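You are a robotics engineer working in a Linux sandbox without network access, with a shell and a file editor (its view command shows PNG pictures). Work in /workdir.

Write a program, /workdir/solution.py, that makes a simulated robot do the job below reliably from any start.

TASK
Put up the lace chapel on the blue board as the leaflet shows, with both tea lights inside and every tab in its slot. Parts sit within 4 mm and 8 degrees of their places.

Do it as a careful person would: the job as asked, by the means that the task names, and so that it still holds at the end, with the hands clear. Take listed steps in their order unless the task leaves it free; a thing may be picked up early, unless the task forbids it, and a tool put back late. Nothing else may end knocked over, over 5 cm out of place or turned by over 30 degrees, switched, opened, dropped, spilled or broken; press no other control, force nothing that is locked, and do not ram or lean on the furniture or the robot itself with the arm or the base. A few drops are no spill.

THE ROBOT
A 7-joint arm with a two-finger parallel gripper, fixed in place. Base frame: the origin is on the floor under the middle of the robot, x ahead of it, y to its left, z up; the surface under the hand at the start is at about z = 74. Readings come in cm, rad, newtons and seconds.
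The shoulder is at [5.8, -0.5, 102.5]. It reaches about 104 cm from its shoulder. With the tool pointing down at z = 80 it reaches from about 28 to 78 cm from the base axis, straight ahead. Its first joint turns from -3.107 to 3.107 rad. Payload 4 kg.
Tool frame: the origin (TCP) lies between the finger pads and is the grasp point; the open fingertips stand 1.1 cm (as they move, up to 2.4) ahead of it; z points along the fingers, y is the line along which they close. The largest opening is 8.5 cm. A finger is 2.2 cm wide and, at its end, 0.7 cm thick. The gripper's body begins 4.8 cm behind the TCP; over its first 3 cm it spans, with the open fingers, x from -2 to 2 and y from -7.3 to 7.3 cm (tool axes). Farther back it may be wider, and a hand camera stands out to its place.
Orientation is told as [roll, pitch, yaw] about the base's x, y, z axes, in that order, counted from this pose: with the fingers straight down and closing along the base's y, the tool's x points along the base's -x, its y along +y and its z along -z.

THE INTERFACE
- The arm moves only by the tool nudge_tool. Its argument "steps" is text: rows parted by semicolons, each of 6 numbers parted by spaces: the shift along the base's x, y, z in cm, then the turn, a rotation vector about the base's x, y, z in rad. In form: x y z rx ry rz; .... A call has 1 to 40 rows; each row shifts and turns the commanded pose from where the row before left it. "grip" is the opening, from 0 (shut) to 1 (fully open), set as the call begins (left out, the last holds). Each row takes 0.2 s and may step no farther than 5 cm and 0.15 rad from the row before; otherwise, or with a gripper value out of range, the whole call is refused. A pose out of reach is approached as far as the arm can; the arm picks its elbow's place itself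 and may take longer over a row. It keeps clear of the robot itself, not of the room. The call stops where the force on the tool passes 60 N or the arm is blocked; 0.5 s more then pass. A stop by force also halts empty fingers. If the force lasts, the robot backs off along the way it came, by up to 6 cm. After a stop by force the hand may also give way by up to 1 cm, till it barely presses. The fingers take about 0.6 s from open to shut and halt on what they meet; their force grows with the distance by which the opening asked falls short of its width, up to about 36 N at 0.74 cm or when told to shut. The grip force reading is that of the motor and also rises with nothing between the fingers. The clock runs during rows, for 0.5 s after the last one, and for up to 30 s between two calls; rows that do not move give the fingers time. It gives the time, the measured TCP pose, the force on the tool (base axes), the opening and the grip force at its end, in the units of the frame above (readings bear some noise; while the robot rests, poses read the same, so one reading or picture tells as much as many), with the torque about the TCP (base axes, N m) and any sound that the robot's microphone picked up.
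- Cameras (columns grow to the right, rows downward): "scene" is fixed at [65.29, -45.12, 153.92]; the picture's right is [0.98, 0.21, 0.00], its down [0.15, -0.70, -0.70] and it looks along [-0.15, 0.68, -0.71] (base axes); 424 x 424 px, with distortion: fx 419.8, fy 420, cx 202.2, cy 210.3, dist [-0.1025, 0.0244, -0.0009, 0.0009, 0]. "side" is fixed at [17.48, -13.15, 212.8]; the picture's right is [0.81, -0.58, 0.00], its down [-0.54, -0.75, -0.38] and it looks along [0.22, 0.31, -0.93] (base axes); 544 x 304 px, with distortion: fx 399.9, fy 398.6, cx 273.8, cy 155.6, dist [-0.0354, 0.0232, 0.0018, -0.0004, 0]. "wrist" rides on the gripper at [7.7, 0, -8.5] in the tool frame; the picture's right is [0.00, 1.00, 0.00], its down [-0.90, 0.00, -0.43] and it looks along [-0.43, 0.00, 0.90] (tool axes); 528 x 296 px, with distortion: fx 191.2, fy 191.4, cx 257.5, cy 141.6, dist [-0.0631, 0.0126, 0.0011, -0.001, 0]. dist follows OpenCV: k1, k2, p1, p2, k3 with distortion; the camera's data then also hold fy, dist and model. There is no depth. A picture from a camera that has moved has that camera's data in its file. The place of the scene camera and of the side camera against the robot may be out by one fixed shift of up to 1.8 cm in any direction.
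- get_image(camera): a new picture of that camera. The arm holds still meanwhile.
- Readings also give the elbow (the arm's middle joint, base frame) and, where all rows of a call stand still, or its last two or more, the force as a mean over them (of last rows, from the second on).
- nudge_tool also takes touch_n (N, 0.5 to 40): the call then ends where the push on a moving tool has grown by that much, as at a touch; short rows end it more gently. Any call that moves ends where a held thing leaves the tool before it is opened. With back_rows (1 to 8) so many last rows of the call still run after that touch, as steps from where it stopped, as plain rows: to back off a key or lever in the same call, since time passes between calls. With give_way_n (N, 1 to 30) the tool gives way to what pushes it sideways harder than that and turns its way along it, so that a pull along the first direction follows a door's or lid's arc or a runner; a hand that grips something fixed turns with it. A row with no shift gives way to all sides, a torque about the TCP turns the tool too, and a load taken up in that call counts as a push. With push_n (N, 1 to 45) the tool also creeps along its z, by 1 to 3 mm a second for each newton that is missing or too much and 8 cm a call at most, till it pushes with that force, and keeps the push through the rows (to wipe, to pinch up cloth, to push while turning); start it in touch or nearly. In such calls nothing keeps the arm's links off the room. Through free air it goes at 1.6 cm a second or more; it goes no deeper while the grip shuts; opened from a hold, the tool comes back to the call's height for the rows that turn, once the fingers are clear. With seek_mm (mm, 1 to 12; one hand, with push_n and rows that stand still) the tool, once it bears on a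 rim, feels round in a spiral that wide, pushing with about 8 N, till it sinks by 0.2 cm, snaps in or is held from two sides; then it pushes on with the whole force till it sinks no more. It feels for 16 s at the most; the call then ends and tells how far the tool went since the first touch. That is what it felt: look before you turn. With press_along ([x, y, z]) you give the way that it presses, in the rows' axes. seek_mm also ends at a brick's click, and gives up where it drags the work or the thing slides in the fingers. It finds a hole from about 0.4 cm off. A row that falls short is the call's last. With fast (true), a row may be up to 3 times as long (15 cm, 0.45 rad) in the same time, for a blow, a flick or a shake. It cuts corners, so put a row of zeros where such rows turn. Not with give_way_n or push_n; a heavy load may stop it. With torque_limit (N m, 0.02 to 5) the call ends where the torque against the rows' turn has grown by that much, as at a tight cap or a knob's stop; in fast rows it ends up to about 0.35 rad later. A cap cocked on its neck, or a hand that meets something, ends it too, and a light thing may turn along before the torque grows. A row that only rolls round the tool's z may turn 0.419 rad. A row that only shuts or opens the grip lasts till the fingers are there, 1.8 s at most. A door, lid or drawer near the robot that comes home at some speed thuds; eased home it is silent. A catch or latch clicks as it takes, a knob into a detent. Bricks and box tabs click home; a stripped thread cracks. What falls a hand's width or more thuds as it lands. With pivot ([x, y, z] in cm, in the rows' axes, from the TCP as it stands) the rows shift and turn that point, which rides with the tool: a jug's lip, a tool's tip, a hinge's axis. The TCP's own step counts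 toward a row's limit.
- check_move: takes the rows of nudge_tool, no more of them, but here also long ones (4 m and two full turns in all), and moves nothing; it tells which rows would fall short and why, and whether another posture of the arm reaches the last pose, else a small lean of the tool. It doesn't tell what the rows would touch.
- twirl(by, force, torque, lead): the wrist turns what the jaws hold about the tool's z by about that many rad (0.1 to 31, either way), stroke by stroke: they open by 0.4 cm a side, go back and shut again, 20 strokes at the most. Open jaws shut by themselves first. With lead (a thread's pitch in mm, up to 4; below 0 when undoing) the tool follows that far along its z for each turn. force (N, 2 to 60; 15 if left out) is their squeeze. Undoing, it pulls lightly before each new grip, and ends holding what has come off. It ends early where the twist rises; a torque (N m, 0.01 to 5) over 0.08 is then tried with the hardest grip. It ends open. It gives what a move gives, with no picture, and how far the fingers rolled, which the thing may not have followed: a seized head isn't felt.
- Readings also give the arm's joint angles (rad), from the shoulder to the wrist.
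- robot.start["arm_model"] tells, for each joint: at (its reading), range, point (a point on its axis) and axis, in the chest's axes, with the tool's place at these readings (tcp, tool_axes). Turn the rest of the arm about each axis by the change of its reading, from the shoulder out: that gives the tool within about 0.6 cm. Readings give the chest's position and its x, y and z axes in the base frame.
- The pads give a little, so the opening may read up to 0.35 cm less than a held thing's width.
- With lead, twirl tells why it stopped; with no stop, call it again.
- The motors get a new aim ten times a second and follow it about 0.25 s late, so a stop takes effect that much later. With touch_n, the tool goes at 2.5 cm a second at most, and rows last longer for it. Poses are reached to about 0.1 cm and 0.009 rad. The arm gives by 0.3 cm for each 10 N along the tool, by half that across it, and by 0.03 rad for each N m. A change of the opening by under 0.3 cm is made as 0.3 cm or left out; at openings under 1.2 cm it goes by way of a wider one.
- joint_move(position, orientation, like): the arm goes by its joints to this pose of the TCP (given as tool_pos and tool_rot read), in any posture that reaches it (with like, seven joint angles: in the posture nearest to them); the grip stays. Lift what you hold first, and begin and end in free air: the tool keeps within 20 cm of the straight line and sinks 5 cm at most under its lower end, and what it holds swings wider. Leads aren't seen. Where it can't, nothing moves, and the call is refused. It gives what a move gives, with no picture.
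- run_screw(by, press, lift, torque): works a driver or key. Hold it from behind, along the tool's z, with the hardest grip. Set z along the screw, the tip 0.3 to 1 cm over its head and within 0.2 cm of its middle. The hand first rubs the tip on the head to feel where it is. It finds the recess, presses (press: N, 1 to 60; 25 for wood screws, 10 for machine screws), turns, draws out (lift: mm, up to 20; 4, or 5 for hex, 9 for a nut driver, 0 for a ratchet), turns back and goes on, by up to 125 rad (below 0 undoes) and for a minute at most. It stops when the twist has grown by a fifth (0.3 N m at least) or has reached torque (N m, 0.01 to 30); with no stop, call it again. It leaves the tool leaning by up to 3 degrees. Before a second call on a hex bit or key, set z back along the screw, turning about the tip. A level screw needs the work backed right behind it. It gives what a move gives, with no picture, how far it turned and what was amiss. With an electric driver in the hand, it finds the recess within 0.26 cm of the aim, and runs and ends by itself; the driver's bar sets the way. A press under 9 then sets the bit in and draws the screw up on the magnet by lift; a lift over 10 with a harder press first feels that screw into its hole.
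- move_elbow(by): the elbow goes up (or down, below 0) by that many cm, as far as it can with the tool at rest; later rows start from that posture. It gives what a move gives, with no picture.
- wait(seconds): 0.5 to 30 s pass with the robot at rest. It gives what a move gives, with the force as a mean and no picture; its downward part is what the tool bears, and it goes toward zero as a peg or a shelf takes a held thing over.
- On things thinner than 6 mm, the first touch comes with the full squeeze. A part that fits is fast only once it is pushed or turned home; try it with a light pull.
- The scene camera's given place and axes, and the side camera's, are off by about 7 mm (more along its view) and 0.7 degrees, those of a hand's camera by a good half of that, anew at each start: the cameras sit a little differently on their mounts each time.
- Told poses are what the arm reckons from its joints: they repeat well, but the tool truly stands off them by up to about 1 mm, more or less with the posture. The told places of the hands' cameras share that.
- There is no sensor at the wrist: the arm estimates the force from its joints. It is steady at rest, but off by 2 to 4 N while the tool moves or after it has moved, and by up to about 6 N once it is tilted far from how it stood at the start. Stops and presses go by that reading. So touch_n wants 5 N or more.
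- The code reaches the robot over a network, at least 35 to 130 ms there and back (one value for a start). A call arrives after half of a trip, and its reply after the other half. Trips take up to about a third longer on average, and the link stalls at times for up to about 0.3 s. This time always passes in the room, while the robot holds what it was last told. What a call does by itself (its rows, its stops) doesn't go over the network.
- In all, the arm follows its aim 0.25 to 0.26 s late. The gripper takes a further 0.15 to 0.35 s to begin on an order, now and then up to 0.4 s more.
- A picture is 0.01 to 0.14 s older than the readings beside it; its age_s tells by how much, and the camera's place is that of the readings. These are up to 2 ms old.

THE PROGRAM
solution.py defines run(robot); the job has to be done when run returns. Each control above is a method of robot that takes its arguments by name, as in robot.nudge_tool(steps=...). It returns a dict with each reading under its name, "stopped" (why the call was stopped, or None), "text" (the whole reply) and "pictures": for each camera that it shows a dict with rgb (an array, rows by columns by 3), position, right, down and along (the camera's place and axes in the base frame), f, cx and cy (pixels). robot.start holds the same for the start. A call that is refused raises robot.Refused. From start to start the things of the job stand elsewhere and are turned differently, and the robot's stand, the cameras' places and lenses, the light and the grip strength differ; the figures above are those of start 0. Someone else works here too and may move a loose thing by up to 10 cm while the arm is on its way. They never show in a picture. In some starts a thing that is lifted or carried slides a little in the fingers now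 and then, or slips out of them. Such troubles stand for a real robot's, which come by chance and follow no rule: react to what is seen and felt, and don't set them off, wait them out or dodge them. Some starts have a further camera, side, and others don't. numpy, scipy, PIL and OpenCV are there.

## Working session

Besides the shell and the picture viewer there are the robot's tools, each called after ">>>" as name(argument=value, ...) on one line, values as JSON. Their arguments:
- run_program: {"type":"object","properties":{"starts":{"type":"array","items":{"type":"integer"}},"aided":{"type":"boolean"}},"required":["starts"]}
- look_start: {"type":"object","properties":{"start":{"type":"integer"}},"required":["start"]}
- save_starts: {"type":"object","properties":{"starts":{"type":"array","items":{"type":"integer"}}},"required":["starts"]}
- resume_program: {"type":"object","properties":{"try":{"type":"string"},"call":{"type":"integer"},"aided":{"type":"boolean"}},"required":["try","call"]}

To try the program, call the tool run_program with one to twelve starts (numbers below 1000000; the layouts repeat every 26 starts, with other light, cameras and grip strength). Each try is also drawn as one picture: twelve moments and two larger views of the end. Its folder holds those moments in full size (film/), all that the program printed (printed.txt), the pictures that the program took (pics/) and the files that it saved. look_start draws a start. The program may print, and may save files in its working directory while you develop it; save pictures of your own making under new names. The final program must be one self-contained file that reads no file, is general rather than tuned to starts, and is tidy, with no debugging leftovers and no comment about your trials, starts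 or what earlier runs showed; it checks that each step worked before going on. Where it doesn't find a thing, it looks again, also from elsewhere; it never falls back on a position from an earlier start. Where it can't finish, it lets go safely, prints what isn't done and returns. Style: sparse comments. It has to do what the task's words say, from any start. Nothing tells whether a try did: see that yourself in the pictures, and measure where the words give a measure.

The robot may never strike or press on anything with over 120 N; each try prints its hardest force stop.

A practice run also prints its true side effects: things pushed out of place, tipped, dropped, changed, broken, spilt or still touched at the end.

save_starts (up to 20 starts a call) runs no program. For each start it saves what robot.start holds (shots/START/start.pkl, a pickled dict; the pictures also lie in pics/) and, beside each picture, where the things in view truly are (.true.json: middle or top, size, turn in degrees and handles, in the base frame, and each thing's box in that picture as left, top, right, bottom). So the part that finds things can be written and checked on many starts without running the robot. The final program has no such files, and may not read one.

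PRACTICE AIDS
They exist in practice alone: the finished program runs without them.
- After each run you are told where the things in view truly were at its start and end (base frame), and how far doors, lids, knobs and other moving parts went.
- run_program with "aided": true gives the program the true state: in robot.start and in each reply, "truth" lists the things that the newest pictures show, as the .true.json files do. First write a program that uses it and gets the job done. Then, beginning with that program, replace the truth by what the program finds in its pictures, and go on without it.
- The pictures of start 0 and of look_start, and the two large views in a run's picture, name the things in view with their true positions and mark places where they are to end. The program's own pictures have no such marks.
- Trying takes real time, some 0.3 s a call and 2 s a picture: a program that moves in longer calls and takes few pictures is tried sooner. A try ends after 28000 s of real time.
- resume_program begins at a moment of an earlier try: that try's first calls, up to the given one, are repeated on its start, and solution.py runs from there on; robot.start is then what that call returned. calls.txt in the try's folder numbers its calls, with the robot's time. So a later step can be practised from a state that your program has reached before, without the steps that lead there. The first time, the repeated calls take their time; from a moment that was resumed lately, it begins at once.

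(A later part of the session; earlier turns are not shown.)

```bash
cd /workdir && cat src/25_fallen.py src/30_arm.py; ls x keep; cat x/cock.py
```

```text
# ---------------------------------------------------------------- finding a part in any attitude

def free_seats(things, kinds):
    taken = [thing.base for thing in things]
    return [seat for plate in things for seat in plate.seats if seat.kind in kinds and seat not in taken]


def open_slots(things):
    return [seat.bodies[0] for seat in free_seats(things, PANELS)]


def evidence(view, kind, things):
    """1 where a pixel looks like a part of this kind that is not among the things, -1 where it is bare, else 0."""
    def cover(*kinds):
        return grown(view.draw([body for thing in things if thing.kind in kinds for body in
                                ([carry(thing.pose, hull('spire'))] if thing.kind == 'spire' else thing.bodies)]))

    layers, covered = view.layers, cover('leaflet', *HEIGHT)
    light = cv2.GaussianBlur(layers['light'], (0, 0), 0.7)
    warm = cv2.GaussianBlur(layers['r'] - layers['b'], (0, 0), 0.7) / (3 * light + 0.1)
    sure = ~view.fingers
    slots = grown(view.draw([slot[4:] for slot in open_slots(things)]))
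    rings = view.draw([carry(seat.pose, circle(2.9, 0.2)) for plate in things for seat in plate.seats
                       if seat.kind == 'tea light'])
    if kind == 'fence':
        blue = view.decks & cover('board') & (1 - covered)
        shown = np.select([cover('narrow rack', 'wide rack') > 0, blue > 0], [layers['gold'], ramp(warm, -0.02, 0.03)],
                          layers['yellow'] * grown(layers['gold'], 15))
        explained = cover(kind, 'leaflet', 'tea light', 'roof', 'spire') | rings
    elif kind in ('fir', 'roof', 'spire'):
        shown = layers['green' if kind == 'fir' else 'red']
        explained = cover('leaflet', *([kind] if kind == 'fir' else ['roof', 'spire']))
    else:
        if kind == 'tea light':
            tint, sign = ramp(warm, 0.17, 0.14), ramp(warm, 0.025, 0.05)
        else:
            rough = cv2.GaussianBlur(abs(light - cv2.medianBlur(light, 5)), (0, 0), 1.3) / np.sqrt(light + 0.1)
            tint = ramp(warm, 0.14, 0.1) * ramp(light, 0.45, 0.65)
            sign = 1 - grown(ramp(rough / (np.median(rough[sure]) + 1e-4), 3, 1.8))
        decks = 1 - grown(1 - view.decks)
        shown = tint * ramp(warm, -0.09, -0.05) * np.maximum.reduce([sign, ramp(light, 1.4, 1.7), decks]) * (1 - slots)
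        sure, explained = sure & (cover(*PLATES) == decks), covered
    shown = cv2.morphologyEx((shown * (1 - explained)).astype(np.float32), cv2.MORPH_CLOSE,
                             np.ones([9 if kind == 'fence' else 5] * 2))
    return cv2.GaussianBlur(sure * (shown * (1 - explained) - (1 - shown) * (1 - (covered | slots))), (0, 0), 0.6)


def mark_evidence(views, kind, things):
    for view in views:
        view.decks = view.draw([thing.bodies[0][4:] for thing in things if thing.kind in PLATES])
        view.hide([body for thing in things if thing.kind in ('roof', 'spire', 'leaflet') for body in thing.bodies])
        view.layers[kind] = evidence(view, kind, things)


def rim_marks(view, T, kind, reach):
    """Finds the outermost change of colour across each point of a silhouette where the evidence for the part ends."""
    points, tangents, across = silhouette(view, T, kind)
    spots, along, across = carry(T, points), tangents @ T[:3, :3].T, across @ T[:3, :3].T
    offsets = np.arange(-reach - 0.28, reach + 0.29, 0.04)
    *colours, found = [np.nan_to_num(profiles(view, view.layers[layer], spots, along, across, offsets, 0.25))
                       for layer in ('r', 'g', 'b', kind)]
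    change = norm(ndimage.gaussian_filter1d(colours, 1.2, order=1, mode='nearest'), axis=0)
    peaks = (change * (change == ndimage.maximum_filter1d(change, 5)))[:, 7:-7]
    peaks *= (np.maximum(found[:, :-14], found[:, 4:-10]) > 0.1) & (found[:, 14:] < -0.3)
    peaks = peaks > 0.004 + 0.5 * peaks.max(1, keepdims=True)
    seen = spots + across * offsets[-8 - peaks[:, ::-1].argmax(1), None]
    visible = (abs(found[:, len(offsets) // 2 + 7]) > 0.3) & ~view.sunk(spots)
    return Marks(view, points, tangents, seen, visible, peaks.any(1))


def overlap(views, kind, T):
    """How well a part's silhouettes coincide with the evidence near them, from 0 to 1."""
    common, either = 0, 300
    for view in views:
        bodies = Thing(kind, T).bodies
        for body in bodies:
            body[view.sunk(body), 2] = TABLE + DECK
        inside, found = view.draw(bodies), view.layers[kind]
        common += found[inside > 0].clip(0).sum()
        either += found[grown(inside, 25) > 0].clip(0).sum() - found[inside > 0].clip(None, 0).sum()
    return common / either


def absent(views, part):
    """Whether the views show bare ground where a panel should stand."""
    found = np.concatenate([[0]] + [view.layers[part.kind][view.draw(part.bodies[1:]) > 0] for view in views])
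    trace('presence', part.kind, '%.2f' % (found.sum() / (abs(found).sum() + 200)), int(abs(found).sum()))
    return found.sum() < -0.6 * (abs(found).sum() + 200)


class Volume:
    """The views' evidence for a part, less that of earlier views, gathered on a grid of cells round a point."""

    def __init__(self, views, earlier, kind, things, centre, span):
        self.cell = max(0.25, span / 100)
        self.origin, self.middle = np.r_[centre[:2] - span, TABLE - 1], middle(kind)
        self.points = 0.94 * (cloud(kind) - self.middle)
        shape = (np.array([2 * span, 2 * span, 24]) / self.cell).astype(int)
        grid = np.moveaxis(np.indices(shape, np.float32), 0, -1)
        grid *= self.cell
        grid += self.origin

        def mean(group, points):
            return sum(np.nan_to_num(v.read(v.layers[kind], points)) * ~v.sunk(points) / len(group) for v in group)

        self.values = piecemeal(lambda slab: mean(views, slab) - np.maximum(mean(earlier, slab), 0), grid, 3)
        self.values[(grid[..., 2] < TABLE - 0.2) | (norm(grid[:, :, :1, :2], axis=-1) < 22)] = -2
        lonely = KDTree(clouds(things)[:, :2]).query(grid[:, :, :1, :2])[0]
        self.values[(lonely > 12) & (grid[..., 2] > TABLE + 11) | (lonely > 35)] = -2

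        def fill(body, margin, value):
            box = tuple(map(slice, self.index(body.min(0) - 1), self.index(body.max(0) + 1)))
            self.values[box][outside(body, grid[box]) < margin] = value

        for thing in things:
            for body in thing.bodies:
                fill(body, *((-0.2, -2) if thing.kind in PLATES else (0.02, -0.3)))
        for slot in open_slots(things):
            fill(slot, 0.25, 0.1)

    def index(self, points):
        return np.clip(np.rint((points - self.origin) / self.cell).astype(int), 0, np.array(self.values.shape) - 1)

    def score(self, turns, middles, stride=1):
        index = self.index(self.points[::stride] @ np.swapaxes(turns, -1, -2) + middles[..., None, :])
        return self.values[index[..., 0], index[..., 1], index[..., 2]].mean(-1)

    def guesses(self, level=None):
        """Poses that suit the evidence, from random ones that are improved step by step; flat ones if at a level."""
        random = np.random.default_rng(0)
        odds = np.maximum(ndimage.uniform_filter(np.maximum(self.values, 0) ** 3, 9), 1e-12).ravel()
        cells = np.unravel_index(random.choice(len(odds), 40000, p=odds / odds.sum()), self.values.shape)
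        middles, turns = self.origin + self.cell * np.transpose(cells), Rotation.random(40000, random).as_matrix()
        stride, free = len(self.points) // 50 + 1, np.isin(ANY, LEVEL if level else ANY)
        if level:
            middles[:, 2] = level + THICK / 2
            turns = Rotation.from_rotvec(random.uniform(-PI, PI, (40000, 1)) * Z).as_matrix() @ turn(PI / 2 * X)[:3, :3]
        for keep, rounds, size in ((3000, 30, 0.7), (600, 100, 0.4), (150, 200, 0.2)):
            scores = piecemeal(lambda i: self.score(turns[i], middles[i], stride), np.arange(len(turns)), 3000)
            best = np.argsort(-scores)[:keep]
            turns, middles, stride = turns[best], middles[best], stride if keep > 150 else 1
            scores = self.score(turns, middles, stride)
            for _ in range(rounds):
                step = size * free * random.normal(size=(keep, 6)) * random.random((keep, 6)) ** 2
                tried = Rotation.from_rotvec(step[:, 3:] * 0.6).as_matrix() @ turns, middles + 2 * step[:, :3]
                new = self.score(*tried, stride)
                up = new > scores
                turns[up], middles[up], scores[up] = tried[0][up], tried[1][up], new[up]
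        return [shift(spot) @ turn(Rotation.from_matrix(R).as_rotvec()) @ shift(-self.middle)
                for spot, R in zip(middles, turns)]


def apart(kind, A, B):
    """How far a part's corners lie apart in two poses, whichever way round it is."""
    return min(norm(carry(A, hull(kind)) - carry(T, hull(kind)), axis=1).max() for T in B @ symmetries(kind))


def oddness(kind, T, things):
    """Above 0 for a pose in which a part would float or be sunk into a plate."""
    points = carry(T, cloud(kind))
    sunk = np.zeros(len(points), bool)
    for plate in [thing for thing in things if thing.kind in PLATES]:
        sunk |= (abs(carry(inv(plate.pose), points)) < np.r_[PLATES[plate.kind], DECK] - 0.4).all(1)
        for seat in [seat for seat in plate.seats if seat.kind in PANELS]:
            sunk &= (abs(carry(inv(seat.pose), points))[:, :2] > [PANELS[seat.kind][0][0] + 0.35, 0.5]).any(1)
    support = min(points[:, 2].min() - TABLE, KDTree(clouds(things)).query(points)[0].min())
    return min(1.5, 0.05 * sunk.sum()) + 0.5 * (support > 1.5)


def find_fallen(views, earlier, kind, things, centre, span=18, hints=()):
    """A score, over 1 for a clear sighting, and the likeliest pose of a part that is not among the things.
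    What already showed in the earlier views is something else."""
    mark_evidence(views, kind, things)
    volume = Volume(views, earlier, kind, things, centre, span)
    pivot = shift(np.concatenate(pieces(kind)).max(0) * Z / 2)
    seats = free_seats(things, [kind])

    def fitted(T):
        T, count, _, share = refine(views, kind, T, reaches=(0.8, 0.5, 0.3, 0.2, 0.15), prior=0.3, free=ANY)
        score = share * min(1, count / 80) + overlap(views, kind, T)
        if kind == 'tea light':
            score *= 0.8 + 0.4 * np.mean([np.nan_to_num(view.read('yellow', carry(T, [2.4 * Z]))) for view in views])
        score += max([0] + [0.25 if apart(kind, T, seat.pose) < 0.5 else 0.14 * in_slot(seat, T) for seat in seats])
        score -= oddness(kind, T, things) + overlap(earlier, kind, T)
        trace('   fit %.2f' % score, count, round(share, 2), T[:3, 3].round(1), T[:3, 2].round(2), 'old %.2f' % overlap(earlier, kind, T))
        return score, T

    def best(poses, count):
        guesses = []
        for T in sorted(poses, key=lambda T: oddness(kind, T, things) - overlap(views, kind, T)):
            if len(guesses) < count and all(apart(kind, T, other) > 0.8 for other in guesses):
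                guesses.append(T)
        first = max(map(fitted, guesses), key=itemgetter(0))
        turned = [first[1] @ pivot @ turn(quarters * PI / 2 * Y) @ inv(pivot) for quarters in range(4)]
        return max([first, *map(fitted, turned)], key=itemgetter(0))

    found = [best([*volume.guesses(), *hints, *[raised(seat.pose, 0.9) for seat in seats]], 6)]
    likely = [seat.pose for seat in seats if overlap(views, kind, seat.pose) > 0.2]
    found += map(fitted, likely)
    if kind in PANELS:
        found += [fitted(raised(T, PANELS[kind][0][0] * abs(tilt)) @ turn(tilt * Y))
                  for T in likely for tilt in np.array([-1, -0.5, 0.5, 1]) / max(2, PANELS[kind][0][0])]
        found.append(best(volume.guesses(TABLE) + volume.guesses(TABLE + DECK), 3))
    return max(found, key=itemgetter(0))


def grounded(kind, T, things):
    """A measured pose, set right where the part nearly stands in a slot or lies on the table and the decks."""
    if kind in PANELS and abs(T[2, 1]) < 0.7:
        for seat in free_seats(things, [kind]):
            if in_slot(seat, T):
                twist, error = seat_error(seat, T)
                return seat.pose @ moved(twist, error * [1, 0, 1, 0, 1, 0])
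        return T
    if kind == 'tea light' and abs(T[2, 2]) < 0.98:
        T = T @ turn(np.arctan2(T[2, 1], T[2, 0]) * Z)
    points = np.r_[dotted(outline(kind), 0.1)[0], cloud(kind)] if kind in PANELS else cloud(kind)
    points, pivot = carry(T, points) - (kind in PANELS) * THICK / 2 * Z, carry(T, middle(kind))
    decks = [outside(thing.bodies[0][4:, :2], points[:, :2]) < 0 for thing in things if thing.kind in PLATES]
    room = np.minimum(points[:, 2] - TABLE - DECK * np.any(decks, 0), 0.35)
    lever = np.c_[np.ones(len(points)), np.cross(points - pivot, Z)[:, :2] * (kind in PANELS)]
    fit = linprog(X, np.r_[-lever, lever], np.r_[room, np.full(len(room), 0.35)], bounds=(-1, 1))
    if not fit.success or room.min() == 0.35:
        return T
    return shift(pivot + fit.x[0] * Z) @ turn(np.r_[fit.x[1:], 0] * (kind in PANELS)) @ shift(-pivot) @ T


def seat_error(seat, T):
    """The turn in which a part at this pose sits in a seat, and how far it is off, in the seat's axes."""
    local = inv(seat.pose) @ T
    twist = min(symmetries(seat.kind), key=lambda U: norm(gap(U, local)[3:]))
    return twist, gap(twist, local) * [1, 1, 1, 1, 1, seat.kind != 'tea light']


def in_slot(seat, T):
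    """Whether a panel at this pose stands in a slot, be it only with one corner."""
    return seat.kind in PANELS and (abs(seat_error(seat, T)[1]) < [1.6, 0.3, 1.1, 0.12, 0.55, 0.1]).all()


# ---------------------------------------------------------------- moving

class Arm:
    def __init__(self, robot):
        self.robot, self.mount, self.least_opening = robot, np.eye(4), 0
        self.take(robot.start)
        self.aim = self.pose

    def take(self, reply):
        self.pose = shift(reply['tool_pos']) @ turn(Rotation.from_euler('xyz', reply['tool_rot']).as_rotvec()) @ DOWN
        self.force, self.opening = np.array(reply['force'], float), reply['grip_width']
        self.angles = np.array(reply['joint angles'])

    def look(self):
        return View(self.robot.get_image(camera='wrist')['pictures']['wrist'], self.opening, self.mount)

    def unwind(self, T):
        """Goes to a pose by the joints, so that the elbow ends up."""
        orientation = Rotation.from_matrix((T @ DOWN)[:3, :3]).as_euler('xyz')
        self.take(self.robot.joint_move(position=T[:3, 3].tolist(), orientation=orientation.tolist(),
                                        like=np.insert(joints(T)[0], 2, 0).tolist()))
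        self.aim = self.pose

    @property
    def wound(self):
        """Whether the shoulder or the upper arm has turned far from the usual posture."""
        return max(abs(self.angles[0] - joints(self.pose)[0][0]), abs(self.angles[2])) > PI / 2

    def straighten(self):
        """Rises, and takes the usual posture again."""
        trace('STRAIGHTEN', self.angles)
        with suppress(Short):
            self.follow(column(self.aim, TABLE + 40))
        for T in (column(self.pose, TABLE + 40)[-1], overview(np.degrees(joints(self.pose)[0][0]), 10)):
            with suppress(self.robot.Refused):
                return self.unwind(T)

    def lift_elbow(self):
        if abs(self.angles[2]) > 0.5:
            self.take(self.robot.move_elbow(by=30))
            self.aim = self.pose

    def follow(self, path, pace=4.5, opening=None, touch=None, free=True):
        """Moves through the poses, by at most `pace` a row; tells whether a touch ended the move."""
        rows = []
        for A, B in zip([self.aim] + path, path):
            step = gap(A, B)
            count = max(1, int(np.ceil(max(norm(step[:3]) / pace, norm(step[3:]) / 0.14))))
            rows += [step / count] * count
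        options = {} if opening is None else {'grip': opening / 8.5}
        if touch:
            options['touch_n'] = touch
        for chunk in np.array_split(rows, (len(rows) + 39) // 40):
            steps = '; '.join(' '.join(f'{v:.5f}' for v in row) for row in chunk)
            reply = self.robot.nudge_tool(steps=steps, **options)
            self.take(reply)
            self.aim, reason = reduce(moved, chunk, self.aim), reply['stopped']
            if 'out of reach' in reply['text'] and away(self.aim, self.pose) > (2.5 if free and not touch else 0.3):
                reason = reason or 'a pose was out of reach'
            if self.least_opening and self.opening < self.least_opening:
                reason = 'the part left the tool'
            if reason:
                self.aim = self.pose
                if 'left the tool' in reason and not self.least_opening:
                    return self.follow(path, pace, opening, touch, free)
                if 'as was asked' in reason:
                    return True
                trouble = Dropped if 'left the tool' in reason else Short if 'out of reach' in reason else Trouble
                raise trouble(reason.split(';')[0])
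        error = gap(path[-1], self.pose)
        self.aim = moved(path[-1], error * (0 if not free else 1 if norm(error[:3]) > 0.5 else 0.2))
        return False

    def grip(self, opening):
        self.follow([self.aim] * 3, opening=opening, free=False)

    def steer(self, goal, point):
        """The aim that brings a point of the tool over its place at `goal`, allowing for the arm's present error."""
        error = carry(self.aim, point) - carry(self.pose, point)
        return shift(np.clip(error, -0.12, 0.12) * [0.8, 0.8, 0]) @ goal

    def press(self, goal, point, beyond=0.35):
        """Sinks in small steps till something bears the tool; gives the height that is left over the goal."""
        rest, height = self.force[2], self.aim[2, 3] - goal[2, 3]
        while height > -beyond:
            height -= 0.2
            self.follow([self.steer(raised(goal, height), point)], free=False)
            lag, push = self.pose[2, 3] - self.aim[2, 3], self.force[2] - rest
            trace('   h %.2f lag %.2f push %.1f err' % (height, lag, push), np.round(carry(self.pose, point) - carry(goal, point), 2)[:2])
            if push > 8 or (push > 3 and lag > 0.2) or lag > 0.35:
                break
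        return self.pose[2, 3] - goal[2, 3]
keep:
024_start126
043
final_042.py
final_052.py
final_055.py
final_065.py
final_070.py
final_075.py
pics664
pics676

x:
c564.py
cock.py
drag.py
drops.py
firfir.py
here.py
lay.py
layout.py
lean.py
lift.py
pinch.py
rescue.py
roofonly.py
short.py
side.py
slip.py
soft.py
spire.py
steep.py
survey.py
tea.py
truth.py
unw.py

_ins=Job.insert; _done=Counter()
def _cock(job,seat,twist):
    if job.grip.run or _done[seat.kind]>={'fence':2,'gable':1,'long wall':1}.get(seat.kind,0): return _ins(job,seat,twist)
    _done[seat.kind]+=1; arm,plate=job.arm,seat.base
    rng=np.random.default_rng(int(abs(plate.pose[0,3])*100)+STATE['n']); side=rng.choice([-1,1]); tilt=side*rng.uniform(.5,.9)/2/PANELS[seat.kind][0][0]
    def tool(h): return seat.pose@shift([-side*rng_al,0,h])@turn(tilt*Y)@twist@inv(job.hold)
    rng_al=rng.uniform(.3,.6)
    job.descend(job.reach(plate,inv(plate.pose)@tool(TAB),5),4); job.sight(plate,[arm.look()],seat.local[:3,3])
    arm.follow([tool(TAB+3)]); arm.follow([tool(TAB+1)],pace=.5); arm.follow([tool(TAB-0.1)],pace=.3,free=False)
    trace('FORCED cock',seat.kind); arm.least_opening=0; arm.grip(1.3); raise Dropped('forced')
Job.insert=_cock
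```

```bash
cd /workdir && cat endq2.py; echo ------; cat ih.py; echo -----; cat src/85_debug.py src/90_wrap.py; cat mk.py; ls keep/pics676 | tail -30; ls runs | tail -15; ls runs/075_*/pics | head -3
```

```text
"""End poses of roof, spire and tea lights, measured from a try's pictures."""
from ih import *
def one(r):
    _,o=prep(r); ps=pics(r); mount=o['mount']; import os
    V=[View(load(q),1.3,mount) for q in ps[-7-os.path.exists(r+'/log.txt'):]]
    T=min(detect(V,'board',o['board'][:2,3],14)[0][1]@symmetries('board'),key=lambda U:norm(gap(U,o['board'])[3:])); B=Thing('board',T)
    for _ in range(2):
        for w in V: w.hide([carry(s.pose,hull(s.kind)) for s in B.seats])
        B.local=refine(V,'board',B.pose,reaches=(1.5,.9,.5,.25)).pose
    out=f"{r[-3:]} board moved {away(o['board'],B.pose):.1f}"
    tops=[s for s in B.seats if s.kind in('roof','spire')]
    for s in tops:
        for v in V: v.hide([carry(t.pose,hull(t.kind)) for t in tops if t is not s])
        f=refine(V,s.kind,s.pose,free=ANY); e=gap(s.pose@shift(middle(s.kind)),f.pose@shift(middle(s.kind)))
        out+=f' | {s.kind} {10*norm(e[:3]):.1f}mm (z {10*e[2]:.1f}) {np.degrees(norm(e[3:])):.1f}deg ({f.share:.2f})'
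    tiles=[]
    for s in [s for s in B.seats if s.kind=='tea light']:
        best=None
        for q in ps[:12:-1]:
            d=json.load(open(q[:-4]+'.json')); w=np.array(d['position'])-s.pose[:3,3]
            if norm(w[:2])>0.95*w[2]: continue
            v=View(load(q),1.3,mount)
            if np.nan_to_num(v.read('pale',carry(s.pose,circle(1.25,1.8,8)))).mean()<0.6: continue
            f=refine([v],'tea light',s.pose,reaches=(0.5,0.25))
            if f.count>=24: best=(q,f,v); break
        if best:
            out+=f" | light {10*away(s.pose,best[1].pose):.1f}mm"
            c=np.rint(best[2].project(carry(s.pose,[0,0,1.]))).astype(int)
            tiles.append(cv2.resize(np.pad(best[2].lens['rgb'],((40,40),(40,40),(0,0)))[c[1]:c[1]+80,c[0]:c[0]+80],(160,160),interpolation=cv2.INTER_CUBIC))
        else: out+=' | light ?'; tiles.append(np.zeros((160,160,3),np.uint8))
    return out,np.hstack(tiles)
if __name__=='__main__':
    R=Pool(2).map(one,sorted(glob.glob('runs/'+sys.argv[1])))
    for o,_ in R: print(o)
    T=[t for _,t in R]; T+=[0*T[0]]*(-len(T)%4)
    Image.fromarray(np.vstack([np.hstack(T[i:i+4]) for i in range(0,len(T),4)])).save('v/a.png')
------
import glob, json, sys, pickle, numpy as np
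from PIL import Image
from multiprocessing import Pool
from solution import *
def load(p):
    d=json.load(open(p[:-4]+'.json')); d['rgb']=np.array(Image.open(p).convert('RGB')); return d
def pics(r):
    ps=sorted(glob.glob(r+'/pics/*_wrist.png'),key=lambda p:int(p.split('/')[-1].split('_')[0]))
    return ps[1:] if ps[0].split('/')[-1].startswith('000') else ps
def tool(q):
    d=json.load(open(q[:-4]+'.json')); T=shift(d['position']); T[:3,:3]=np.array([d['right'],d['down'],d['along']]).T
    return T@inv(LENS)
def prep(r):
    ps=pics(r); V=[View(load(q),0,np.eye(4)) for q in ps[6:14]]
    c=np.mean([tool(q)[:2,3] for q in ps[6:14]],0)
    T=detect(V,'board',c,12)[0][1]; slots=[s for s in Thing('board',T).seats if s.kind in PANELS]
    share,mount,B=max([calibrate(V,U,slots) for U in T@symmetries('board')],key=itemgetter(0))
    out={'mount':mount,'board':B,'share':share,'grasp':[]}
    for kind,z in (('spire',6.9),('roof',5.05)):
        w=jaw(kind)[0]
        for i,q in enumerate(ps):
            tip=carry(tool(q),tip_length(w)*Z)
            if i<40 or not -0.15<tip[2]-TABLE-z<0.8: continue
            v=View(load(q),w,mount); sc,T=detect([v],kind,tip[:2],2)[0]; f=refine([v],kind,T)
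            if f.share>.6 and f.count>20 and norm(f.pose[:2,3]-tip[:2])<1.2: out['grasp'].append((kind,i,inv(v.told@inv(LENS))@f.pose))
    return r,out
if __name__=='__main__':
    R=sorted(glob.glob('runs/04[238]_*')+glob.glob('runs/052_*'))
    D=dict(Pool(4).map(prep,R)); pickle.dump(D,open('ih.pkl','wb'))
    print([(r[-3:],round(float(o['share']),1),len(o['grasp'])) for r,o in D.items()])
-----


def xyt(T): return np.r_[T[:2, 3], np.degrees(np.arctan2(T[1, 0], T[0, 0]))].round(2)
STATE = dict(n=0, t=0, log=None)
np.set_printoptions(suppress=True, linewidth=200)
def trace(*a):
    if STATE['log']: print('%4d %6.1f' % (STATE['n'], STATE['t']), *a, file=STATE['log'], flush=True)
    elif STATE.get('echo'): print(*a)
def snap(arm, tag):
    arm.robot.get_image(camera='scene' if tag == 'scene' else 'wrist'); trace('snap', tag)
def hook(job): pass
def keep(job, part, views, centre, hints):
    import pickle, os
    if not STATE['log']: return
    save(job)
    STATE['saved'][STATE['n']]['case'] = dict(part=job.things.index(part), centre=centre, hints=hints, views=[v.lens['n'] for v in views])
    STATE.setdefault('cases', {})[STATE['n']] = STATE['saved'][STATE['n']]
    pickle.dump(STATE['cases'], open('cases.pkl', 'wb'))
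    for v in views:
        name = 'view%d.pkl' % v.lens['n']
        if not os.path.exists(name) and len(STATE['cases']) < 25:
            pickle.dump({**v.lens, 'rgb': cv2.imencode('.webp', np.asarray(v.lens['rgb'], np.uint8), [cv2.IMWRITE_WEBP_QUALITY, 101])[1]}, open(name, 'wb'))
def save(job):
    import pickle
    if not STATE['log']: return
    th = job.things
    rec = [(t.kind, t.local.tolist(), t.base and (th.index(t.root), t.root.seats.index(t.base))) for t in th]
    STATE.setdefault('saved', {})[STATE['n']] = dict(things=rec, mount=job.arm.mount.tolist(), aim=job.arm.aim.tolist(), area=job.area.tolist(), astray=[t.astray for t in th])
    pickle.dump(STATE['saved'], open('states.pkl', 'wb'))
def restore(job, d):
    job.things = th = [Thing(k, np.array(l)) for k, l, b in d['things']]
    for t, (k, l, b) in zip(th, d['things']):
        if b: t.base = th[b[0]].seats[b[1]]
        if k == 'board': job.board = t
    job.mark_area()
    for t, a in zip(th, d.get('astray', [])): t.astray = a
    job.arm.mount, job.arm.aim = np.array(d['mount']), np.array(d['aim'])
class Spy:
    def __init__(s, r): s.r = r; s.start = r.start; s.Refused = r.Refused; s.calls = []
    def __getattr__(s, name):
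        def f(**k):
            out = getattr(s.r, name)(**k); STATE['n'] += 1; STATE['t'] = out.get('time_s', STATE['t'])
            STATE['opening'] = out.get('grip_width', STATE.get('opening'))
            for p in (out.get('pictures') or {}).values(): p['n'], p['opening'] = STATE['n'], STATE['opening']
            s.calls.append((STATE['n'], name, k, {a: b for a, b in out.items() if a != 'pictures'}))
            odd = {a: b for a, b in out.items() if 'sound' in a or 'reach' in a or (a == 'stopped' and b)}
            if odd: trace('!!', odd)
            return out
        return f
_run = run
def run(robot):
    import pickle
    STATE['log'] = open('log.txt', 'w'); spy = Spy(robot)
    try: _run(spy)
    finally: pickle.dump(spy.calls, open('calls.pkl', 'wb'))
import sys,glob,pickle
s=''.join(open(f).read() for f in sorted(glob.glob('src/*.py')))
a=[x for x in sys.argv[1:] if not x.endswith('.py')]
if a:
    st=pickle.load(open(f'runs/{a[0]}/states.pkl','rb')); n=int(a[1])
    s+=f"\nSTATE['n']={n}\nJob.survey=lambda job: restore(job,{st[n]!r})\n"
for x in sys.argv[1:]:
    if x.endswith('.py'): s+=open(x).read()
compile(s,'s','exec'); open('solution.py','w').write(s)
850_wrist.json
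850_wrist.png
852_wrist.json
852_wrist.png
854_wrist.json
854_wrist.png
856_wrist.json
856_wrist.png
858_wrist.json
858_wrist.png
860_wrist.json
860_wrist.png
863_wrist.json
863_wrist.png
865_wrist.json
865_wrist.png
867_wrist.json
867_wrist.png
869_wrist.json
869_wrist.png
872_wrist.json
872_wrist.png
874_wrist.json
874_wrist.png
877_wrist.json
877_wrist.png
879_wrist.json
879_wrist.png
881_wrist.json
881_wrist.png
073_start664
074_start623
074_start664
075_start666
075_start667
075_start668
075_start669
075_start670
075_start671
075_start672
075_start673
075_start674
075_start675
075_start676
075_start690
runs/075_start666/pics:
000_scene.json
000_scene.png
```

```bash
cd /workdir && sed -n 1,200p src/10_model.py
```

```text
"""Puts up the lace chapel in the leaflet's order, guided by the wrist camera and by touch. Lengths are in cm."""
from collections import Counter, namedtuple
from contextlib import suppress
from functools import lru_cache, reduce
from itertools import groupby, product
from operator import itemgetter

import cv2
import numpy as np
from numpy.linalg import inv, norm
from scipy import ndimage
from scipy.linalg import eigvalsh
from scipy.optimize import least_squares, linprog
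from scipy.sparse.csgraph import dijkstra
from scipy.spatial import ConvexHull, KDTree
from scipy.spatial.transform import Rotation

PI = np.pi
X, Y, Z = np.eye(3)
TABLE = 74.0
DECK = 1.8  # height of the board and the racks
TAB = 1.2
THICK = 0.25
PLAY = 0.035  # of a tab in its slot, to each side

# Right half of each panel's outline as (x, z), from the foot of the tab upward.
PANELS = {
    'fence': [(2.15, 0), (2.15, TAB), (2.9, TAB), (2.9, 4.25)],
    'tall wall': [(1.7, 0), (1.7, TAB), (2.5, TAB), (2.5, 13)],
    'long wall': [(4.3, 0), (4.3, TAB), (5.2, TAB), (5.2, 6.6)],
    'gable': [(2.5, 0), (2.5, TAB), (3.3, TAB), (3.3, 7.2), (0.05, 10.45)],
    'fir': [(1, 0), (1, TAB), (2.3, TAB), (1.27, 4.05), (1.87, 4.05), (0.85, 6.9), (1.35, 6.9), (0.3, 9.2)],
}
HEIGHT = {**{kind: half[-1][1] for kind, half in PANELS.items()}, 'tea light': 3, 'roof': 6.55, 'spire': 9.9}
# Where a panel can be pinched across its edges: the width there, and how far along the panel that is.
PINCHES = {'fence': [(4.3, 0.2), (5.8, 2.6), (5.8, 3.4)], 'fir': [(2, 0.2), (4.6, TAB)],
           'tall wall': [(3.4, 0.2)] + [(5, z) for z in (2.5, 4.5, 6.5, 8.2, 10, 11.8)],
           'long wall': [(6.6, x) for x in (0, 1.6, 3.2)], 'gable': [(5, 0.2)] + [(6.6, z) for z in (2.8, 4.7, 6.2)]}
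PLATES = {'board': (16, 8.5), 'narrow rack': (14.8, 4), 'wide rack': (12.9, 6)}
# What each plate takes where: kind, x, y, quarter turns.
SEATS = {
    'board': [('tea light', -6.8, 2.8, 0), ('tea light', 3.9, 2.8, 0),
              ('long wall', 3.9, 6.4, 0), ('long wall', 3.9, -0.8, 2), ('gable', -1.6, 2.8, 1), ('gable', 9.4, 2.8, 3),
              ('tall wall', -6.8, 5.6, 0), ('tall wall', -9.6, 2.8, 1), ('tall wall', -6.8, 0, 2),
              ('tall wall', -4, 2.8, 3), ('spire', -6.8, 2.8, 0), ('roof', 3.9, 2.8, 0),
              *[('fence', x, -6.2, 2) for x in (-12, -5.6, 5.6, 12)],
              ('fir', -13.4, 4.5, 0), ('fir', 13.4, 5.5, 0), ('fir', 13.4, -0.5, 2)],
    'narrow rack': [(kind, 3.8 * (i - 3.5), 0, 1) for i, kind in enumerate(['fence'] * 4 + ['tall wall'] * 4)],
    'wide rack': [(kind, 3.8 * (i - 3), 0, 1)
                  for i, kind in enumerate(['fir'] * 3 + ['long wall'] * 2 + ['gable'] * 2)],
}
SEAT_HEIGHT = {'tea light': DECK, 'roof': 6.45, 'spire': 11.9}
STEPS = [('tea light',), ('long wall', 'gable'), ('tall wall',), ('spire', 'roof'), ('fence',), ('fir',)]


class Trouble(Exception):
    pass


class Dropped(Trouble):
    pass


class Lost(Trouble):
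    pass


class Short(Trouble):
    pass


def shift(v):
    T = np.eye(4)
    T[:3, 3] = v
    return T


def turn(v):
    T = np.eye(4)
    T[:3, :3] = Rotation.from_rotvec(v).as_matrix()
    return T


def flat(x, y, yaw, z=0.0):
    return shift([x, y, z]) @ turn(yaw * Z)


def carry(T, points):
    return np.asarray(points, float) @ T[:3, :3].T + T[:3, 3]


def unit(v):
    return v / (norm(v, axis=-1, keepdims=True) + 1e-12)


def piecemeal(function, array, size):
    """Applies a function to a few rows at a time, to spare memory."""
    return np.concatenate([function(rows) for rows in np.array_split(array, len(array) // size + 1)])


def wrap(angle):
    return (angle + PI) % (2 * PI) - PI


def gap(A, B):
    """Shift and rotation vector, in the base's axes, that lead from pose A to pose B."""
    return np.r_[B[:3, 3] - A[:3, 3], Rotation.from_matrix(B[:3, :3] @ A[:3, :3].T).as_rotvec()]


def away(A, B):
    return norm(B[:3, 3] - A[:3, 3])


def moved(T, step):
    T = T.copy()
    T[:3, :3] = Rotation.from_rotvec(step[3:]).as_matrix() @ T[:3, :3]
    T[:3, 3] += step[:3]
    return T


def raised(T, by):
    return shift(by * Z) @ T


def dotted(corners, spacing, closed=True, trim=0.0):
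    """Points along a chain of straight edges, and the direction of the edge at each."""
    corners = np.asarray(corners, float)
    points, tangents = [], []
    for a, b in zip(corners, np.roll(corners, -1, 0) if closed else corners[1:]):
        length = norm(b - a) - 2 * trim
        if length > 0:
            count = int(np.ceil(length / spacing)) + 1
            points += [a + unit(b - a) * (trim + s) for s in np.linspace(0, length, count)]
            tangents += [unit(b - a)] * count
    return np.reshape(points, (-1, 3)), np.reshape(tangents, (-1, 3))


def rectangle(x, y, z):
    return np.array([(x, -y, z), (x, y, z), (-x, y, z), (-x, -y, z)], float)


def circle(radius, z, count=16):
    a = np.arange(count) * 2 * PI / count
    return np.c_[radius * np.cos(a), radius * np.sin(a), np.full(count, z)]


def outline(kind):
    half = PANELS[kind]
    return np.array([(x, 0, z) for x, z in half] + [(-x, 0, z) for x, z in half[::-1]], float)


def on_leaflet(points):
    """From the plane of the sheet, about its middle, to the frame of its stand; it leans back toward +y."""
    return carry(shift([0, 7.2, 15.5]) @ turn(np.radians(61) * X), points)


@lru_cache(None)
def pieces(kind):
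    """The convex pieces of a thing."""
    if kind in PANELS:
        return [np.r_[rectangle(x0, THICK / 2, z0), rectangle(x1, THICK / 2, z1)]
                for (x0, z0), (x1, z1) in zip(PANELS[kind], PANELS[kind][1:]) if z1 > z0]
    if kind in PLATES:
        return [np.r_[rectangle(*PLATES[kind], 0), rectangle(*PLATES[kind], DECK)]]
    if kind == 'leaflet':
        return [hull(kind)]
    if kind == 'tea light':
        return [np.r_[circle(1.8, 0), circle(1.8, 1.8)]]
    if kind == 'spire':
        return [np.r_[rectangle(3.68, 3.68, 0.15), rectangle(0.4, 0.4, 6.8)]]
    slopes = [np.array([(6.4, 0, 4.9), (6.4, y, 0.15), (-6.4, y, 0.15), (-6.4, 0, 4.9)]) for y in (-4.79, 4.79)]
    return slopes + [np.array([(5, 0, 4.9), (5, 0, 6.55), (-5, 0, 6.55), (-5, 0, 4.9)])]


@lru_cache(None)
def cloud(kind):
    """Points on a thing's surface, to keep the hand away from."""
    if kind in PANELS:
        rim = dotted(outline(kind), 0.4)[0]
        return np.concatenate([rim, rim[::2] * [0.66, 1, 1], rim[::2] * [0.33, 1, 1], rim[::2] * [0, 1, 1]])
    if kind in PLATES:
        x, y = PLATES[kind]
        loops = [rectangle(x - d, y - d, DECK) for d in np.arange(0, y, 1.5)] + [rectangle(x, y, 0.6)]
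        return np.concatenate([dotted(loop, 1)[0] for loop in loops])
    if kind == 'leaflet':
        loops = [rectangle(20.5, 12.5 * s, 28.5 * (1 - s)) + (14.4 - 3.3 * s) * Y for s in np.linspace(0.01, 1, 20)]
        return np.concatenate([dotted(loop, 1.5)[0] for loop in loops])
    if kind == 'tea light':
        return np.r_[circle(1.8, 0), circle(1.8, 1.8), [3 * Z]]
    if kind == 'roof':
        loops = [rectangle(6.4, 4.9 - z, z) for z in np.arange(0.1, 4.9, 0.6)] + [pieces(kind)[2]]
    else:
        loops = [rectangle(3.7 - z / 2.1, 3.7 - z / 2.1, z) for z in np.arange(8) * 0.9]
        loops += [circle(radius, z, 4) for radius, z in ((0.8, 7.1), (0.8, 7.9), (0.8, 8.7), (0.1, 9.9))]
    return np.concatenate([dotted(loop, 0.6)[0] for loop in loops])


@lru_cache(None)
def middle(kind):
    """About where a part balances."""
```

```bash
cd /workdir && cat src/20_vision.py; cat sq.py; rm -f v/a.png; python3 sq.py keep/pics676 867 869 872 874 877 879 881
```

```text
# ---------------------------------------------------------------- seeing

FINGER_TINT = (1.04, 1, 0.96)


def ramp(value, low, high):
    return np.clip((value - low) / (high - low), 0, 1)


def grown(mask, size=3):
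    return cv2.dilate(mask, np.ones((size, size), np.uint8))


def balanced(rgb, fingers):
    """The picture, scaled so that the commonest grey reads 1; the black fingers tell its tint roughly."""
    smooth = cv2.blur(rgb, (5, 5))
    black = smooth[fingers & (smooth.mean(-1) < 50)].sum(0) + 1
    pixels = smooth[::3, ::3].reshape(-1, 3)
    pixels = pixels[pixels.mean(1) >= min(55, pixels.mean())]
    tints, level = pixels / (pixels.mean(1, keepdims=True) + 1e-3), pixels.mean() + 1
    tint = 1 + 0.65 * (black / black.mean() - FINGER_TINT)
    for radius in (0.14, 0.1, 0.07, 0.05):
        near = norm(tints - tint, axis=1) < radius
        if near.sum() > 200:
            tint, level = np.median(tints[near], 0), np.median(pixels[near].mean(1))
    return (rgb / tint / level).astype(np.float32)


class View:
    def __init__(self, picture, opening, mount):
        self.lens = picture
        self.told = shift(picture['position'])
        axes = np.array([picture['right'], picture['down'], picture['along']], float).T
        self.told[:3, :3] = Rotation.from_matrix(axes).as_matrix()
        self.pose = self.told @ mount
        tool = self.told @ inv(LENS)
        fingers = [carry(tool, body * [1, side, 1]) for body in finger_solids(opening) for side in (1, -1)]
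        self.hidden = self.fingers = grown(self.draw(fingers), 9) > 0
        self.decks = self.draw([])
        r, g, b = np.moveaxis(balanced(np.asarray(picture['rgb'], np.float32), self.fingers), -1, 0)
        total = r + g + b + 0.1
        light, warm, rosy = total / 3, (r - b) / total, (r - g) / total
        yellow = ramp(warm, 0.07, 0.11) * ramp(rosy, 0.01, 0.03) * ramp(rosy, 0.2, 0.15)
        plain = ramp(abs(rosy), 0.05, 0.035) * ramp(warm, -0.06, -0.04)
        self.layers = {
            'r': r, 'g': g, 'b': b, 'light': light,
            'blue': ramp(warm, -0.05, -0.09), 'red': ramp(rosy - 2 * abs(g - b) / total, 0.04, 0.25),
            'green': ramp(rosy, -0.06, -0.12) * ramp((g - b) / total, 0.04, 0.1),
            'yellow': yellow, 'gold': yellow * ramp(warm, 0.21, 0.27),
            'pale': plain * ramp(warm, 0.13, 0.1) * ramp(light, 1.15, 1.55),
            'grey': plain * ramp(warm, 0.06, 0.03) * ramp(light, 1.45, 1.2) * ramp(light, 0.35, 0.5)}
        self.layers['red'] = cv2.morphologyEx(self.layers['red'], cv2.MORPH_CLOSE, np.ones((5, 5), np.uint8))

    def hide(self, bodies):
        self.hidden = self.fingers | (grown(self.draw(bodies)) > 0)

    def sunk(self, points):
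        """Which of the points lie behind one of the decks that have been marked in this view."""
        low = points[..., 2] < TABLE + DECK - 0.1
        low[low] = self.read(self.decks, points[low]) > 0.5
        return low

    def project(self, points):
        local = (points - self.pose[:3, 3]) @ self.pose[:3, :3]
        x, y = np.moveaxis(np.clip(local[..., :2] / np.maximum(local[..., 2:], 1e-3), -3, 3), -1, 0)
        lens = self.lens
        k1, k2, p1, p2, k3 = lens.get('dist', [0] * 5)
        rr = np.minimum(x * x + y * y, 4)
        gain = 1 + rr * (k1 + rr * (k2 + rr * k3))
        u = x * gain + 2 * p1 * x * y + p2 * (rr + 2 * x * x)
        v = y * gain + 2 * p2 * x * y + p1 * (rr + 2 * y * y)
        return np.stack([u * lens['f'] + lens['cx'], v * lens.get('fy', lens['f']) + lens['cy']], -1)

    def draw(self, bodies):
        mask = np.zeros(np.shape(self.lens['rgb'])[:2], np.uint8)
        for body in bodies:
            cv2.fillConvexPoly(mask, cv2.convexHull(np.rint(self.project(body) * 8).astype(np.int32)), 1, shift=3)
        return mask

    def read(self, layer, points):
        """A layer's values where these points show; nan outside the picture and behind the fingers."""
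        uv = self.project(points)
        image = np.where(self.hidden, np.nan, self.layers[layer]) if isinstance(layer, str) else layer.astype(float)
        return ndimage.map_coordinates(image, [uv[..., 1], uv[..., 0]], order=1, cval=np.nan)


@lru_cache(None)
def template(kind):
    """Groups of (layer, weight, points) that tell how a thing looks."""
    if kind in PLATES:
        x, y = PLATES[kind]
        colour = 'blue' if kind == 'board' else 'yellow'
        ring = [dotted(rectangle(x + d, y + d, DECK), 2.5)[0] for d in (-0.6, -2.5, 1.2)]
        groups = [(colour, 0.7, ring[0]), (colour, 0.3, ring[1]), (colour, -0.7, ring[2])]
        for name, layer, z in (('fence', 'gold', 3.2), ('fir', 'green', 4.5)):
            spots = [(sx, d, z) for k, sx, _, _ in SEATS[kind] if k == name and kind != 'board' for d in (-0.7, 0.7)]
            if spots:
                groups += [(layer, 0.3, np.array(spots)), (layer, -0.3, np.array(spots) * [-1, 1, 1])]
        return groups
    if kind == 'leaflet':
        def frame(x, y):
            return on_leaflet(np.array([(a * x, b * y, 0) for a, b in product(np.linspace(-1, 1, 9), repeat=2)
                                        if max(abs(a), abs(b)) == 1]))
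        return [('pale', 1, frame(19.8, 14.2)), ('pale', -0.7, frame(22, 16.4))]
    if kind == 'tea light':
        return [('pale', 0.7, circle(1.25, 1.8, 8)), ('pale', -0.7, circle(2.9, 1.8, 12)),
                ('grey', 0.3, circle(3.2, 1.8, 12))]
    if kind == 'roof':
        inner = np.r_[dotted(rectangle(5.9, 4.3, 0.6), 3)[0], dotted(rectangle(5.9, 0.9, 4), 4)[0]]
        outer = np.r_[dotted(rectangle(7.3, 5.6, 0.6), 3)[0], rectangle(7.3, 3, 4)]
    else:
        inner = np.r_[dotted(rectangle(2.9, 2.9, 0.6), 2)[0], rectangle(1.2, 1.2, 4)]
        outer = np.r_[dotted(rectangle(4.2, 4.2, 0.6), 2)[0], dotted(rectangle(3.3, 3.3, 4), 3.3)[0]]
    return [('red', 1, inner), ('red', -0.8, outer)]


def search(views, groups, centre, span, cell, yaws, z=TABLE):
    """Matches a template all over a square; gives the best score, its yaw and the place of every cell."""
    pad = int(max(norm(points[:, :2], axis=1).max() for _, _, points in groups) / cell) + 2
    n = int(span / cell)
    grid = np.stack(np.meshgrid(*[np.arange(-n - pad, n + pad + 1) * cell] * 2, [0.0], indexing='ij'), -1)[:, :, 0]
    grid = grid + [centre[0], centre[1], z]

    @lru_cache(None)
    def plane(layer, height):
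        values = np.array([view.read(layer, grid + height * Z) for view in views])
        mean = (np.nansum(values, 0) + 0.003) / (np.isfinite(values).sum(0) + 0.01)
        return mean.astype(np.float32)

    scores = np.zeros((len(yaws), 2 * n + 1, 2 * n + 1), np.float32)
    for score, yaw in zip(scores, yaws):
        for layer, weight, points in groups:
            cells = np.rint(carry(turn(yaw * Z), points)[:, :2] / cell).astype(int) + pad
            score += weight / len(points) * sum(plane(layer, round(height, 1))[i:i + 2 * n + 1, j:j + 2 * n + 1]
                                                for (i, j), height in zip(cells, points[:, 2]))
    return scores.max(0), np.asarray(yaws)[scores.argmax(0)], grid[pad:-pad, pad:-pad]


def detect(views, kind, centre, span, count=1, z=TABLE):
    """The best few (score, pose) of a kind of thing in a square."""
    period = {'tea light': 0.01, 'spire': PI / 2, 'roof': PI, 'board': PI}.get(kind, 2 * PI)
    cell = 0.5 if kind in ('tea light', 'spire') else 1
    scores, yaws, grid = search(views, template(kind), centre, span, cell, np.arange(0, period, 0.07), z)
    found = []
    for _ in range(count):
        best = np.unravel_index(scores.argmax(), scores.shape)
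        scores[norm(grid - grid[best], axis=-1) < (30 if kind == 'leaflet' else 3)] = -1
        fine, yaw, place = search(views, template(kind), grid[best], 1.5, cell / 3,
                                  yaws[best] + np.linspace(-0.06, 0.06, 7), z)
        best = np.unravel_index(fine.argmax(), fine.shape)
        found.append((float(fine[best]), flat(*place[best][:2], yaw[best], z)))
    return sorted(found, key=lambda item: -item[0])


class Marks:
    """Points of a thing's edges, and the rays along which one view saw them."""

    def __init__(self, view, points, tangents, seen, visible, good, weight=1.0):
        good = good & visible
        self.view, self.points, self.tangents, self.expected = view, points[good], tangents[good], tangents[visible]
        self.rays = unit(carry(inv(view.pose), seen[good]))
        self.weights = np.full(good.sum(), weight)

    def misfit(self, T, camera=None):
        camera = inv(T) @ (self.view.pose if camera is None else camera)
        normals = unit(np.cross(self.rays @ camera[:3, :3].T, self.tangents))
        return ((self.points - camera[:3, 3]) * normals).sum(1)


def profiles(view, layer, points, tangents, across, offsets, length=0.3):
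    grid = (points[:, None, None] + across[:, None, None] * offsets[:, None, None]
            + tangents[:, None, None] * np.linspace(-length, length, 5)[:, None])
    return view.read(layer, grid).mean(-1)


def edge_marks(view, T, points, tangents, across, reach, layer, gate, weight=1.0):
    """Finds where a layer falls most steeply on the way out across each edge point."""
    spots, along, across = carry(T, points), tangents @ T[:3, :3].T, across @ T[:3, :3].T
    offsets = np.arange(-reach - 0.3, reach + 0.31, 0.04)
    values = profiles(view, layer, spots, along, across, offsets, 0.2)
    whole = np.isfinite(values).all(1)
    values = np.nan_to_num(values)
    fall = -ndimage.gaussian_filter1d(values, 1.5, order=1, mode='nearest')
    rows, k = np.arange(len(points)), fall[:, 7:-7].argmax(1) + 7
    before, peak, after = fall[rows, k - 1], fall[rows, k], fall[rows, k + 1]
    offset = offsets[k] + 0.02 * np.clip((after - before) / (2 * peak - before - after + 1e-9), -1, 1)
    seen = spots + across * offset[:, None]
    good = ((peak >= np.maximum(before, after)) & (values[rows, k + 6] < 0.85 * values[rows, k - 6])
            & (view.read(view.layers[gate], seen - 0.35 * across) > 0.5))
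    return Marks(view, points, tangents, seen, whole, good, weight)


def slot_marks(view, T, seats, reach, layer='b', gate='blue'):
    """Finds the middle lines of a plate's empty slots."""
    lines = [dotted(carry(seat.local, [(side * PANELS[seat.kind][0][0], 0, TAB) for side in (-1, 1)]), 0.6, False, 0.5)
             for seat in seats]
    points, tangents = map(np.concatenate, zip(*lines))
    spots, along = carry(T, points), tangents @ T[:3, :3].T
    across = np.cross(along, Z)
    offsets = np.linspace(-reach - 0.3, reach + 0.3, 45)
    values = profiles(view, layer, spots, along, across, offsets)
    dark = np.nan_to_num(1 - values / (np.linspace(values[:, :3].mean(1), values[:, -3:].mean(1), 45).T + 1e-6))
    depth = dark.max(1)
    weights = np.clip(dark - 0.3 * depth[:, None], 1e-9, None)
    seen = spots + across * (weights @ offsets / weights.sum(1))[:, None]
    sides = profiles(view, gate, spots, along, across, offsets[[0, -1]])
    return Marks(view, points, tangents, seen, np.isfinite(values).all(1), (depth > 0.25) & (sides > 0.5).all(1))


def slot_end_marks(view, T, seats, reach, layer, gate):
    points = np.array([carry(seat.local, (side * (PANELS[seat.kind][0][0] + PLAY), 0, TAB))
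                       for seat in seats for side in (-1, 1)])
    inward = np.array([-side * seat.local[:3, 0] for seat in seats for side in (-1, 1)])
    return edge_marks(view, T, points, np.cross(Z, inward), inward, reach, layer, gate)


def silhouette(view, T, kind):
    """Points of a part's silhouette, with the direction along it and the way out at each."""
    bodies = pieces(kind)
    hulls = [body[cv2.convexHull(view.project(carry(T, body)).astype(np.float32), returnPoints=False)[:, 0]]
             for body in bodies]
    points, tangents = map(np.concatenate, zip(*[dotted(corners, 0.6, trim=0.3) for corners in hulls]))
    across = unit(np.cross(tangents, points - (inv(T) @ view.pose)[:3, 3]))
    rim = view.read(view.draw([carry(T, body) for body in bodies]), carry(T, points + 0.3 * across)) < 0.5
    return points[rim], tangents[rim], across[rim]


def find_marks(view, kind, T, reach, slots=()):
    if kind in ('roof', 'spire'):
        return [edge_marks(view, T, *silhouette(view, T, kind), reach, 'red', 'red')]
    if kind in PANELS or kind == 'tea light' and T[2, 2] < 0.98:
        return [rim_marks(view, T, kind, reach)]
    if kind == 'tea light':
        outward = circle(1, 0, 32)
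        return [edge_marks(view, T, circle(1.8, 1.8, 32), np.cross(Z, outward), outward, reach, 'r', 'light')]
    points, tangents = dotted(rectangle(*PLATES[kind], DECK), 0.7, trim=0.6)
    colours = ('b', 'blue') if kind == 'board' else ('r', 'yellow')
    marks = [edge_marks(view, T, points, tangents, np.cross(tangents, Z), reach, *colours, 0.3)]
    return marks + [find(view, T, slots, min(reach, 0.6), *colours) for find in (slot_marks, slot_end_marks) if slots]


def spread(tangents):
    return tangents[:, :2].T @ tangents[:, :2]


Fit = namedtuple('Fit', 'pose count support share')
LEVEL, ANY = (0, 1, 5), range(6)  # the ways in which a pose may change


def refine(views, kind, T, slots=(), focus=None, reaches=(0.9, 0.5, 0.25), prior=0.01, free=LEVEL):
    """Fits a thing's pose to its edges. Tells how many edge points agree, how many of them
    in the least sure direction, and what share that is of those in sight."""
    free = np.eye(6)[[i for i in free if (kind, i) != ('tea light', 5)]]
    x, stiffness = np.zeros(len(free)), prior * np.diag(free @ np.repeat([1, 150 if kind in PLATES else 5], 3))

    def pose(x):
        return T @ moved(np.eye(4), x @ free)

    def misfit(x):
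        U = pose(x)
        return np.concatenate([m.misfit(U) for m in marks])

    for reach in reaches:
        marks = [m for view in views for m in find_marks(view, kind, pose(x), reach, slots)]
        weights = np.concatenate([m.weights if focus is None else m.weights / (1 + norm(m.points - focus, axis=1) / 6)
                                  for m in marks])
        for scale in np.geomspace(reach, reach / 4, 5):
            error = misfit(x)
            trust = weights / np.sqrt(1 + (error / scale) ** 4)
            slope = np.array([(misfit(x + 1e-4 * e) - error) / 1e-4 * trust for e in np.eye(len(x))])
            x -= np.linalg.solve(slope @ slope.T + stiffness, slope @ (error * trust) + stiffness @ x)
    agree = np.concatenate([m.tangents for m in marks])[abs(misfit(x)) < 0.6 * reach]
    expected = spread(np.concatenate([m.expected for m in marks]))
    share = eigvalsh(spread(agree) + np.eye(2), expected + np.eye(2))[0]
    return Fit(pose(x), len(agree), eigvalsh(spread(agree))[0], share)


def calibrate(views, T, slots):
    """Fits the camera's error on its mount, and the board's pose, to views of the board's slots.
    Also tells what share of the slots' points agree with the result."""
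    x = np.zeros(9)

    def mount(x):
        return shift(x[3:6]) @ turn(x[6:])

    for reaches in ((1.5, 0.9, 0.5, 0.25), (0.5, 0.25), (0.25,)):
        marks = []
        for view in views:
            view.pose = view.told @ mount(x)
            seen = refine([view], 'board', T @ flat(*x[:3]), slots, reaches=reaches, free=(0, 1, 2, 5)).pose
            marks += find_marks(view, 'board', seen, 0.25, slots)[1:]
        fit = least_squares(lambda x: np.concatenate([m.misfit(T @ flat(*x[:3]), m.view.told @ mount(x)) for m in marks]
                                                     + [x[3:6] / 20, x[6:] * 2]), x, loss='soft_l1', f_scale=0.03)
        x = fit.x
    return (abs(fit.fun) < 0.05).sum() / (50 + sum(len(m.expected) for m in marks)), mount(x), T @ flat(*x[:3])
from ih import *
from PIL import ImageDraw
d=sys.argv[1]; ks=list(map(int,sys.argv[2:]))
im=Image.new('RGB',(1600,260*((len(ks)+3)//4)))
for i,k in enumerate(ks):
    p=d+'/%03d_wrist.png'%k; T=tool(p); print(k,T[:3,3].round(2),T[:3,2].round(2),T[:3,0].round(2))
    a=Image.open(p).convert('RGB').crop((64,0,464,260)); ImageDraw.Draw(a).text((3,3),str(k),fill='yellow'); im.paste(a,(400*(i%4),260*(i//4)))
im.save('v/a.png')
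867 [ 50.04  18.9  102.54] [-0.  0. -1.] [0.91 0.41 0.  ]
869 [42.31 21.82 96.84] [ 0.59  0.26 -0.77] [0.7  0.31 0.64]
872 [48.46 38.1  95.6 ] [ 0.  0. -1.] [0.91 0.41 0.  ]
874 [39.44  5.61 91.96] [ 0.31  0.14 -0.94] [ 0.89 -0.39  0.24]
877 [45.16  9.29 97.66] [ 0.31  0.14 -0.94] [0.86 0.38 0.34]
879 [58.09  2.13 95.59] [ 0. -0. -1.] [0.91 0.41 0.  ]
881 [34.52 33.6  91.99] [ 0.59  0.26 -0.76] [0.7  0.31 0.65]
```

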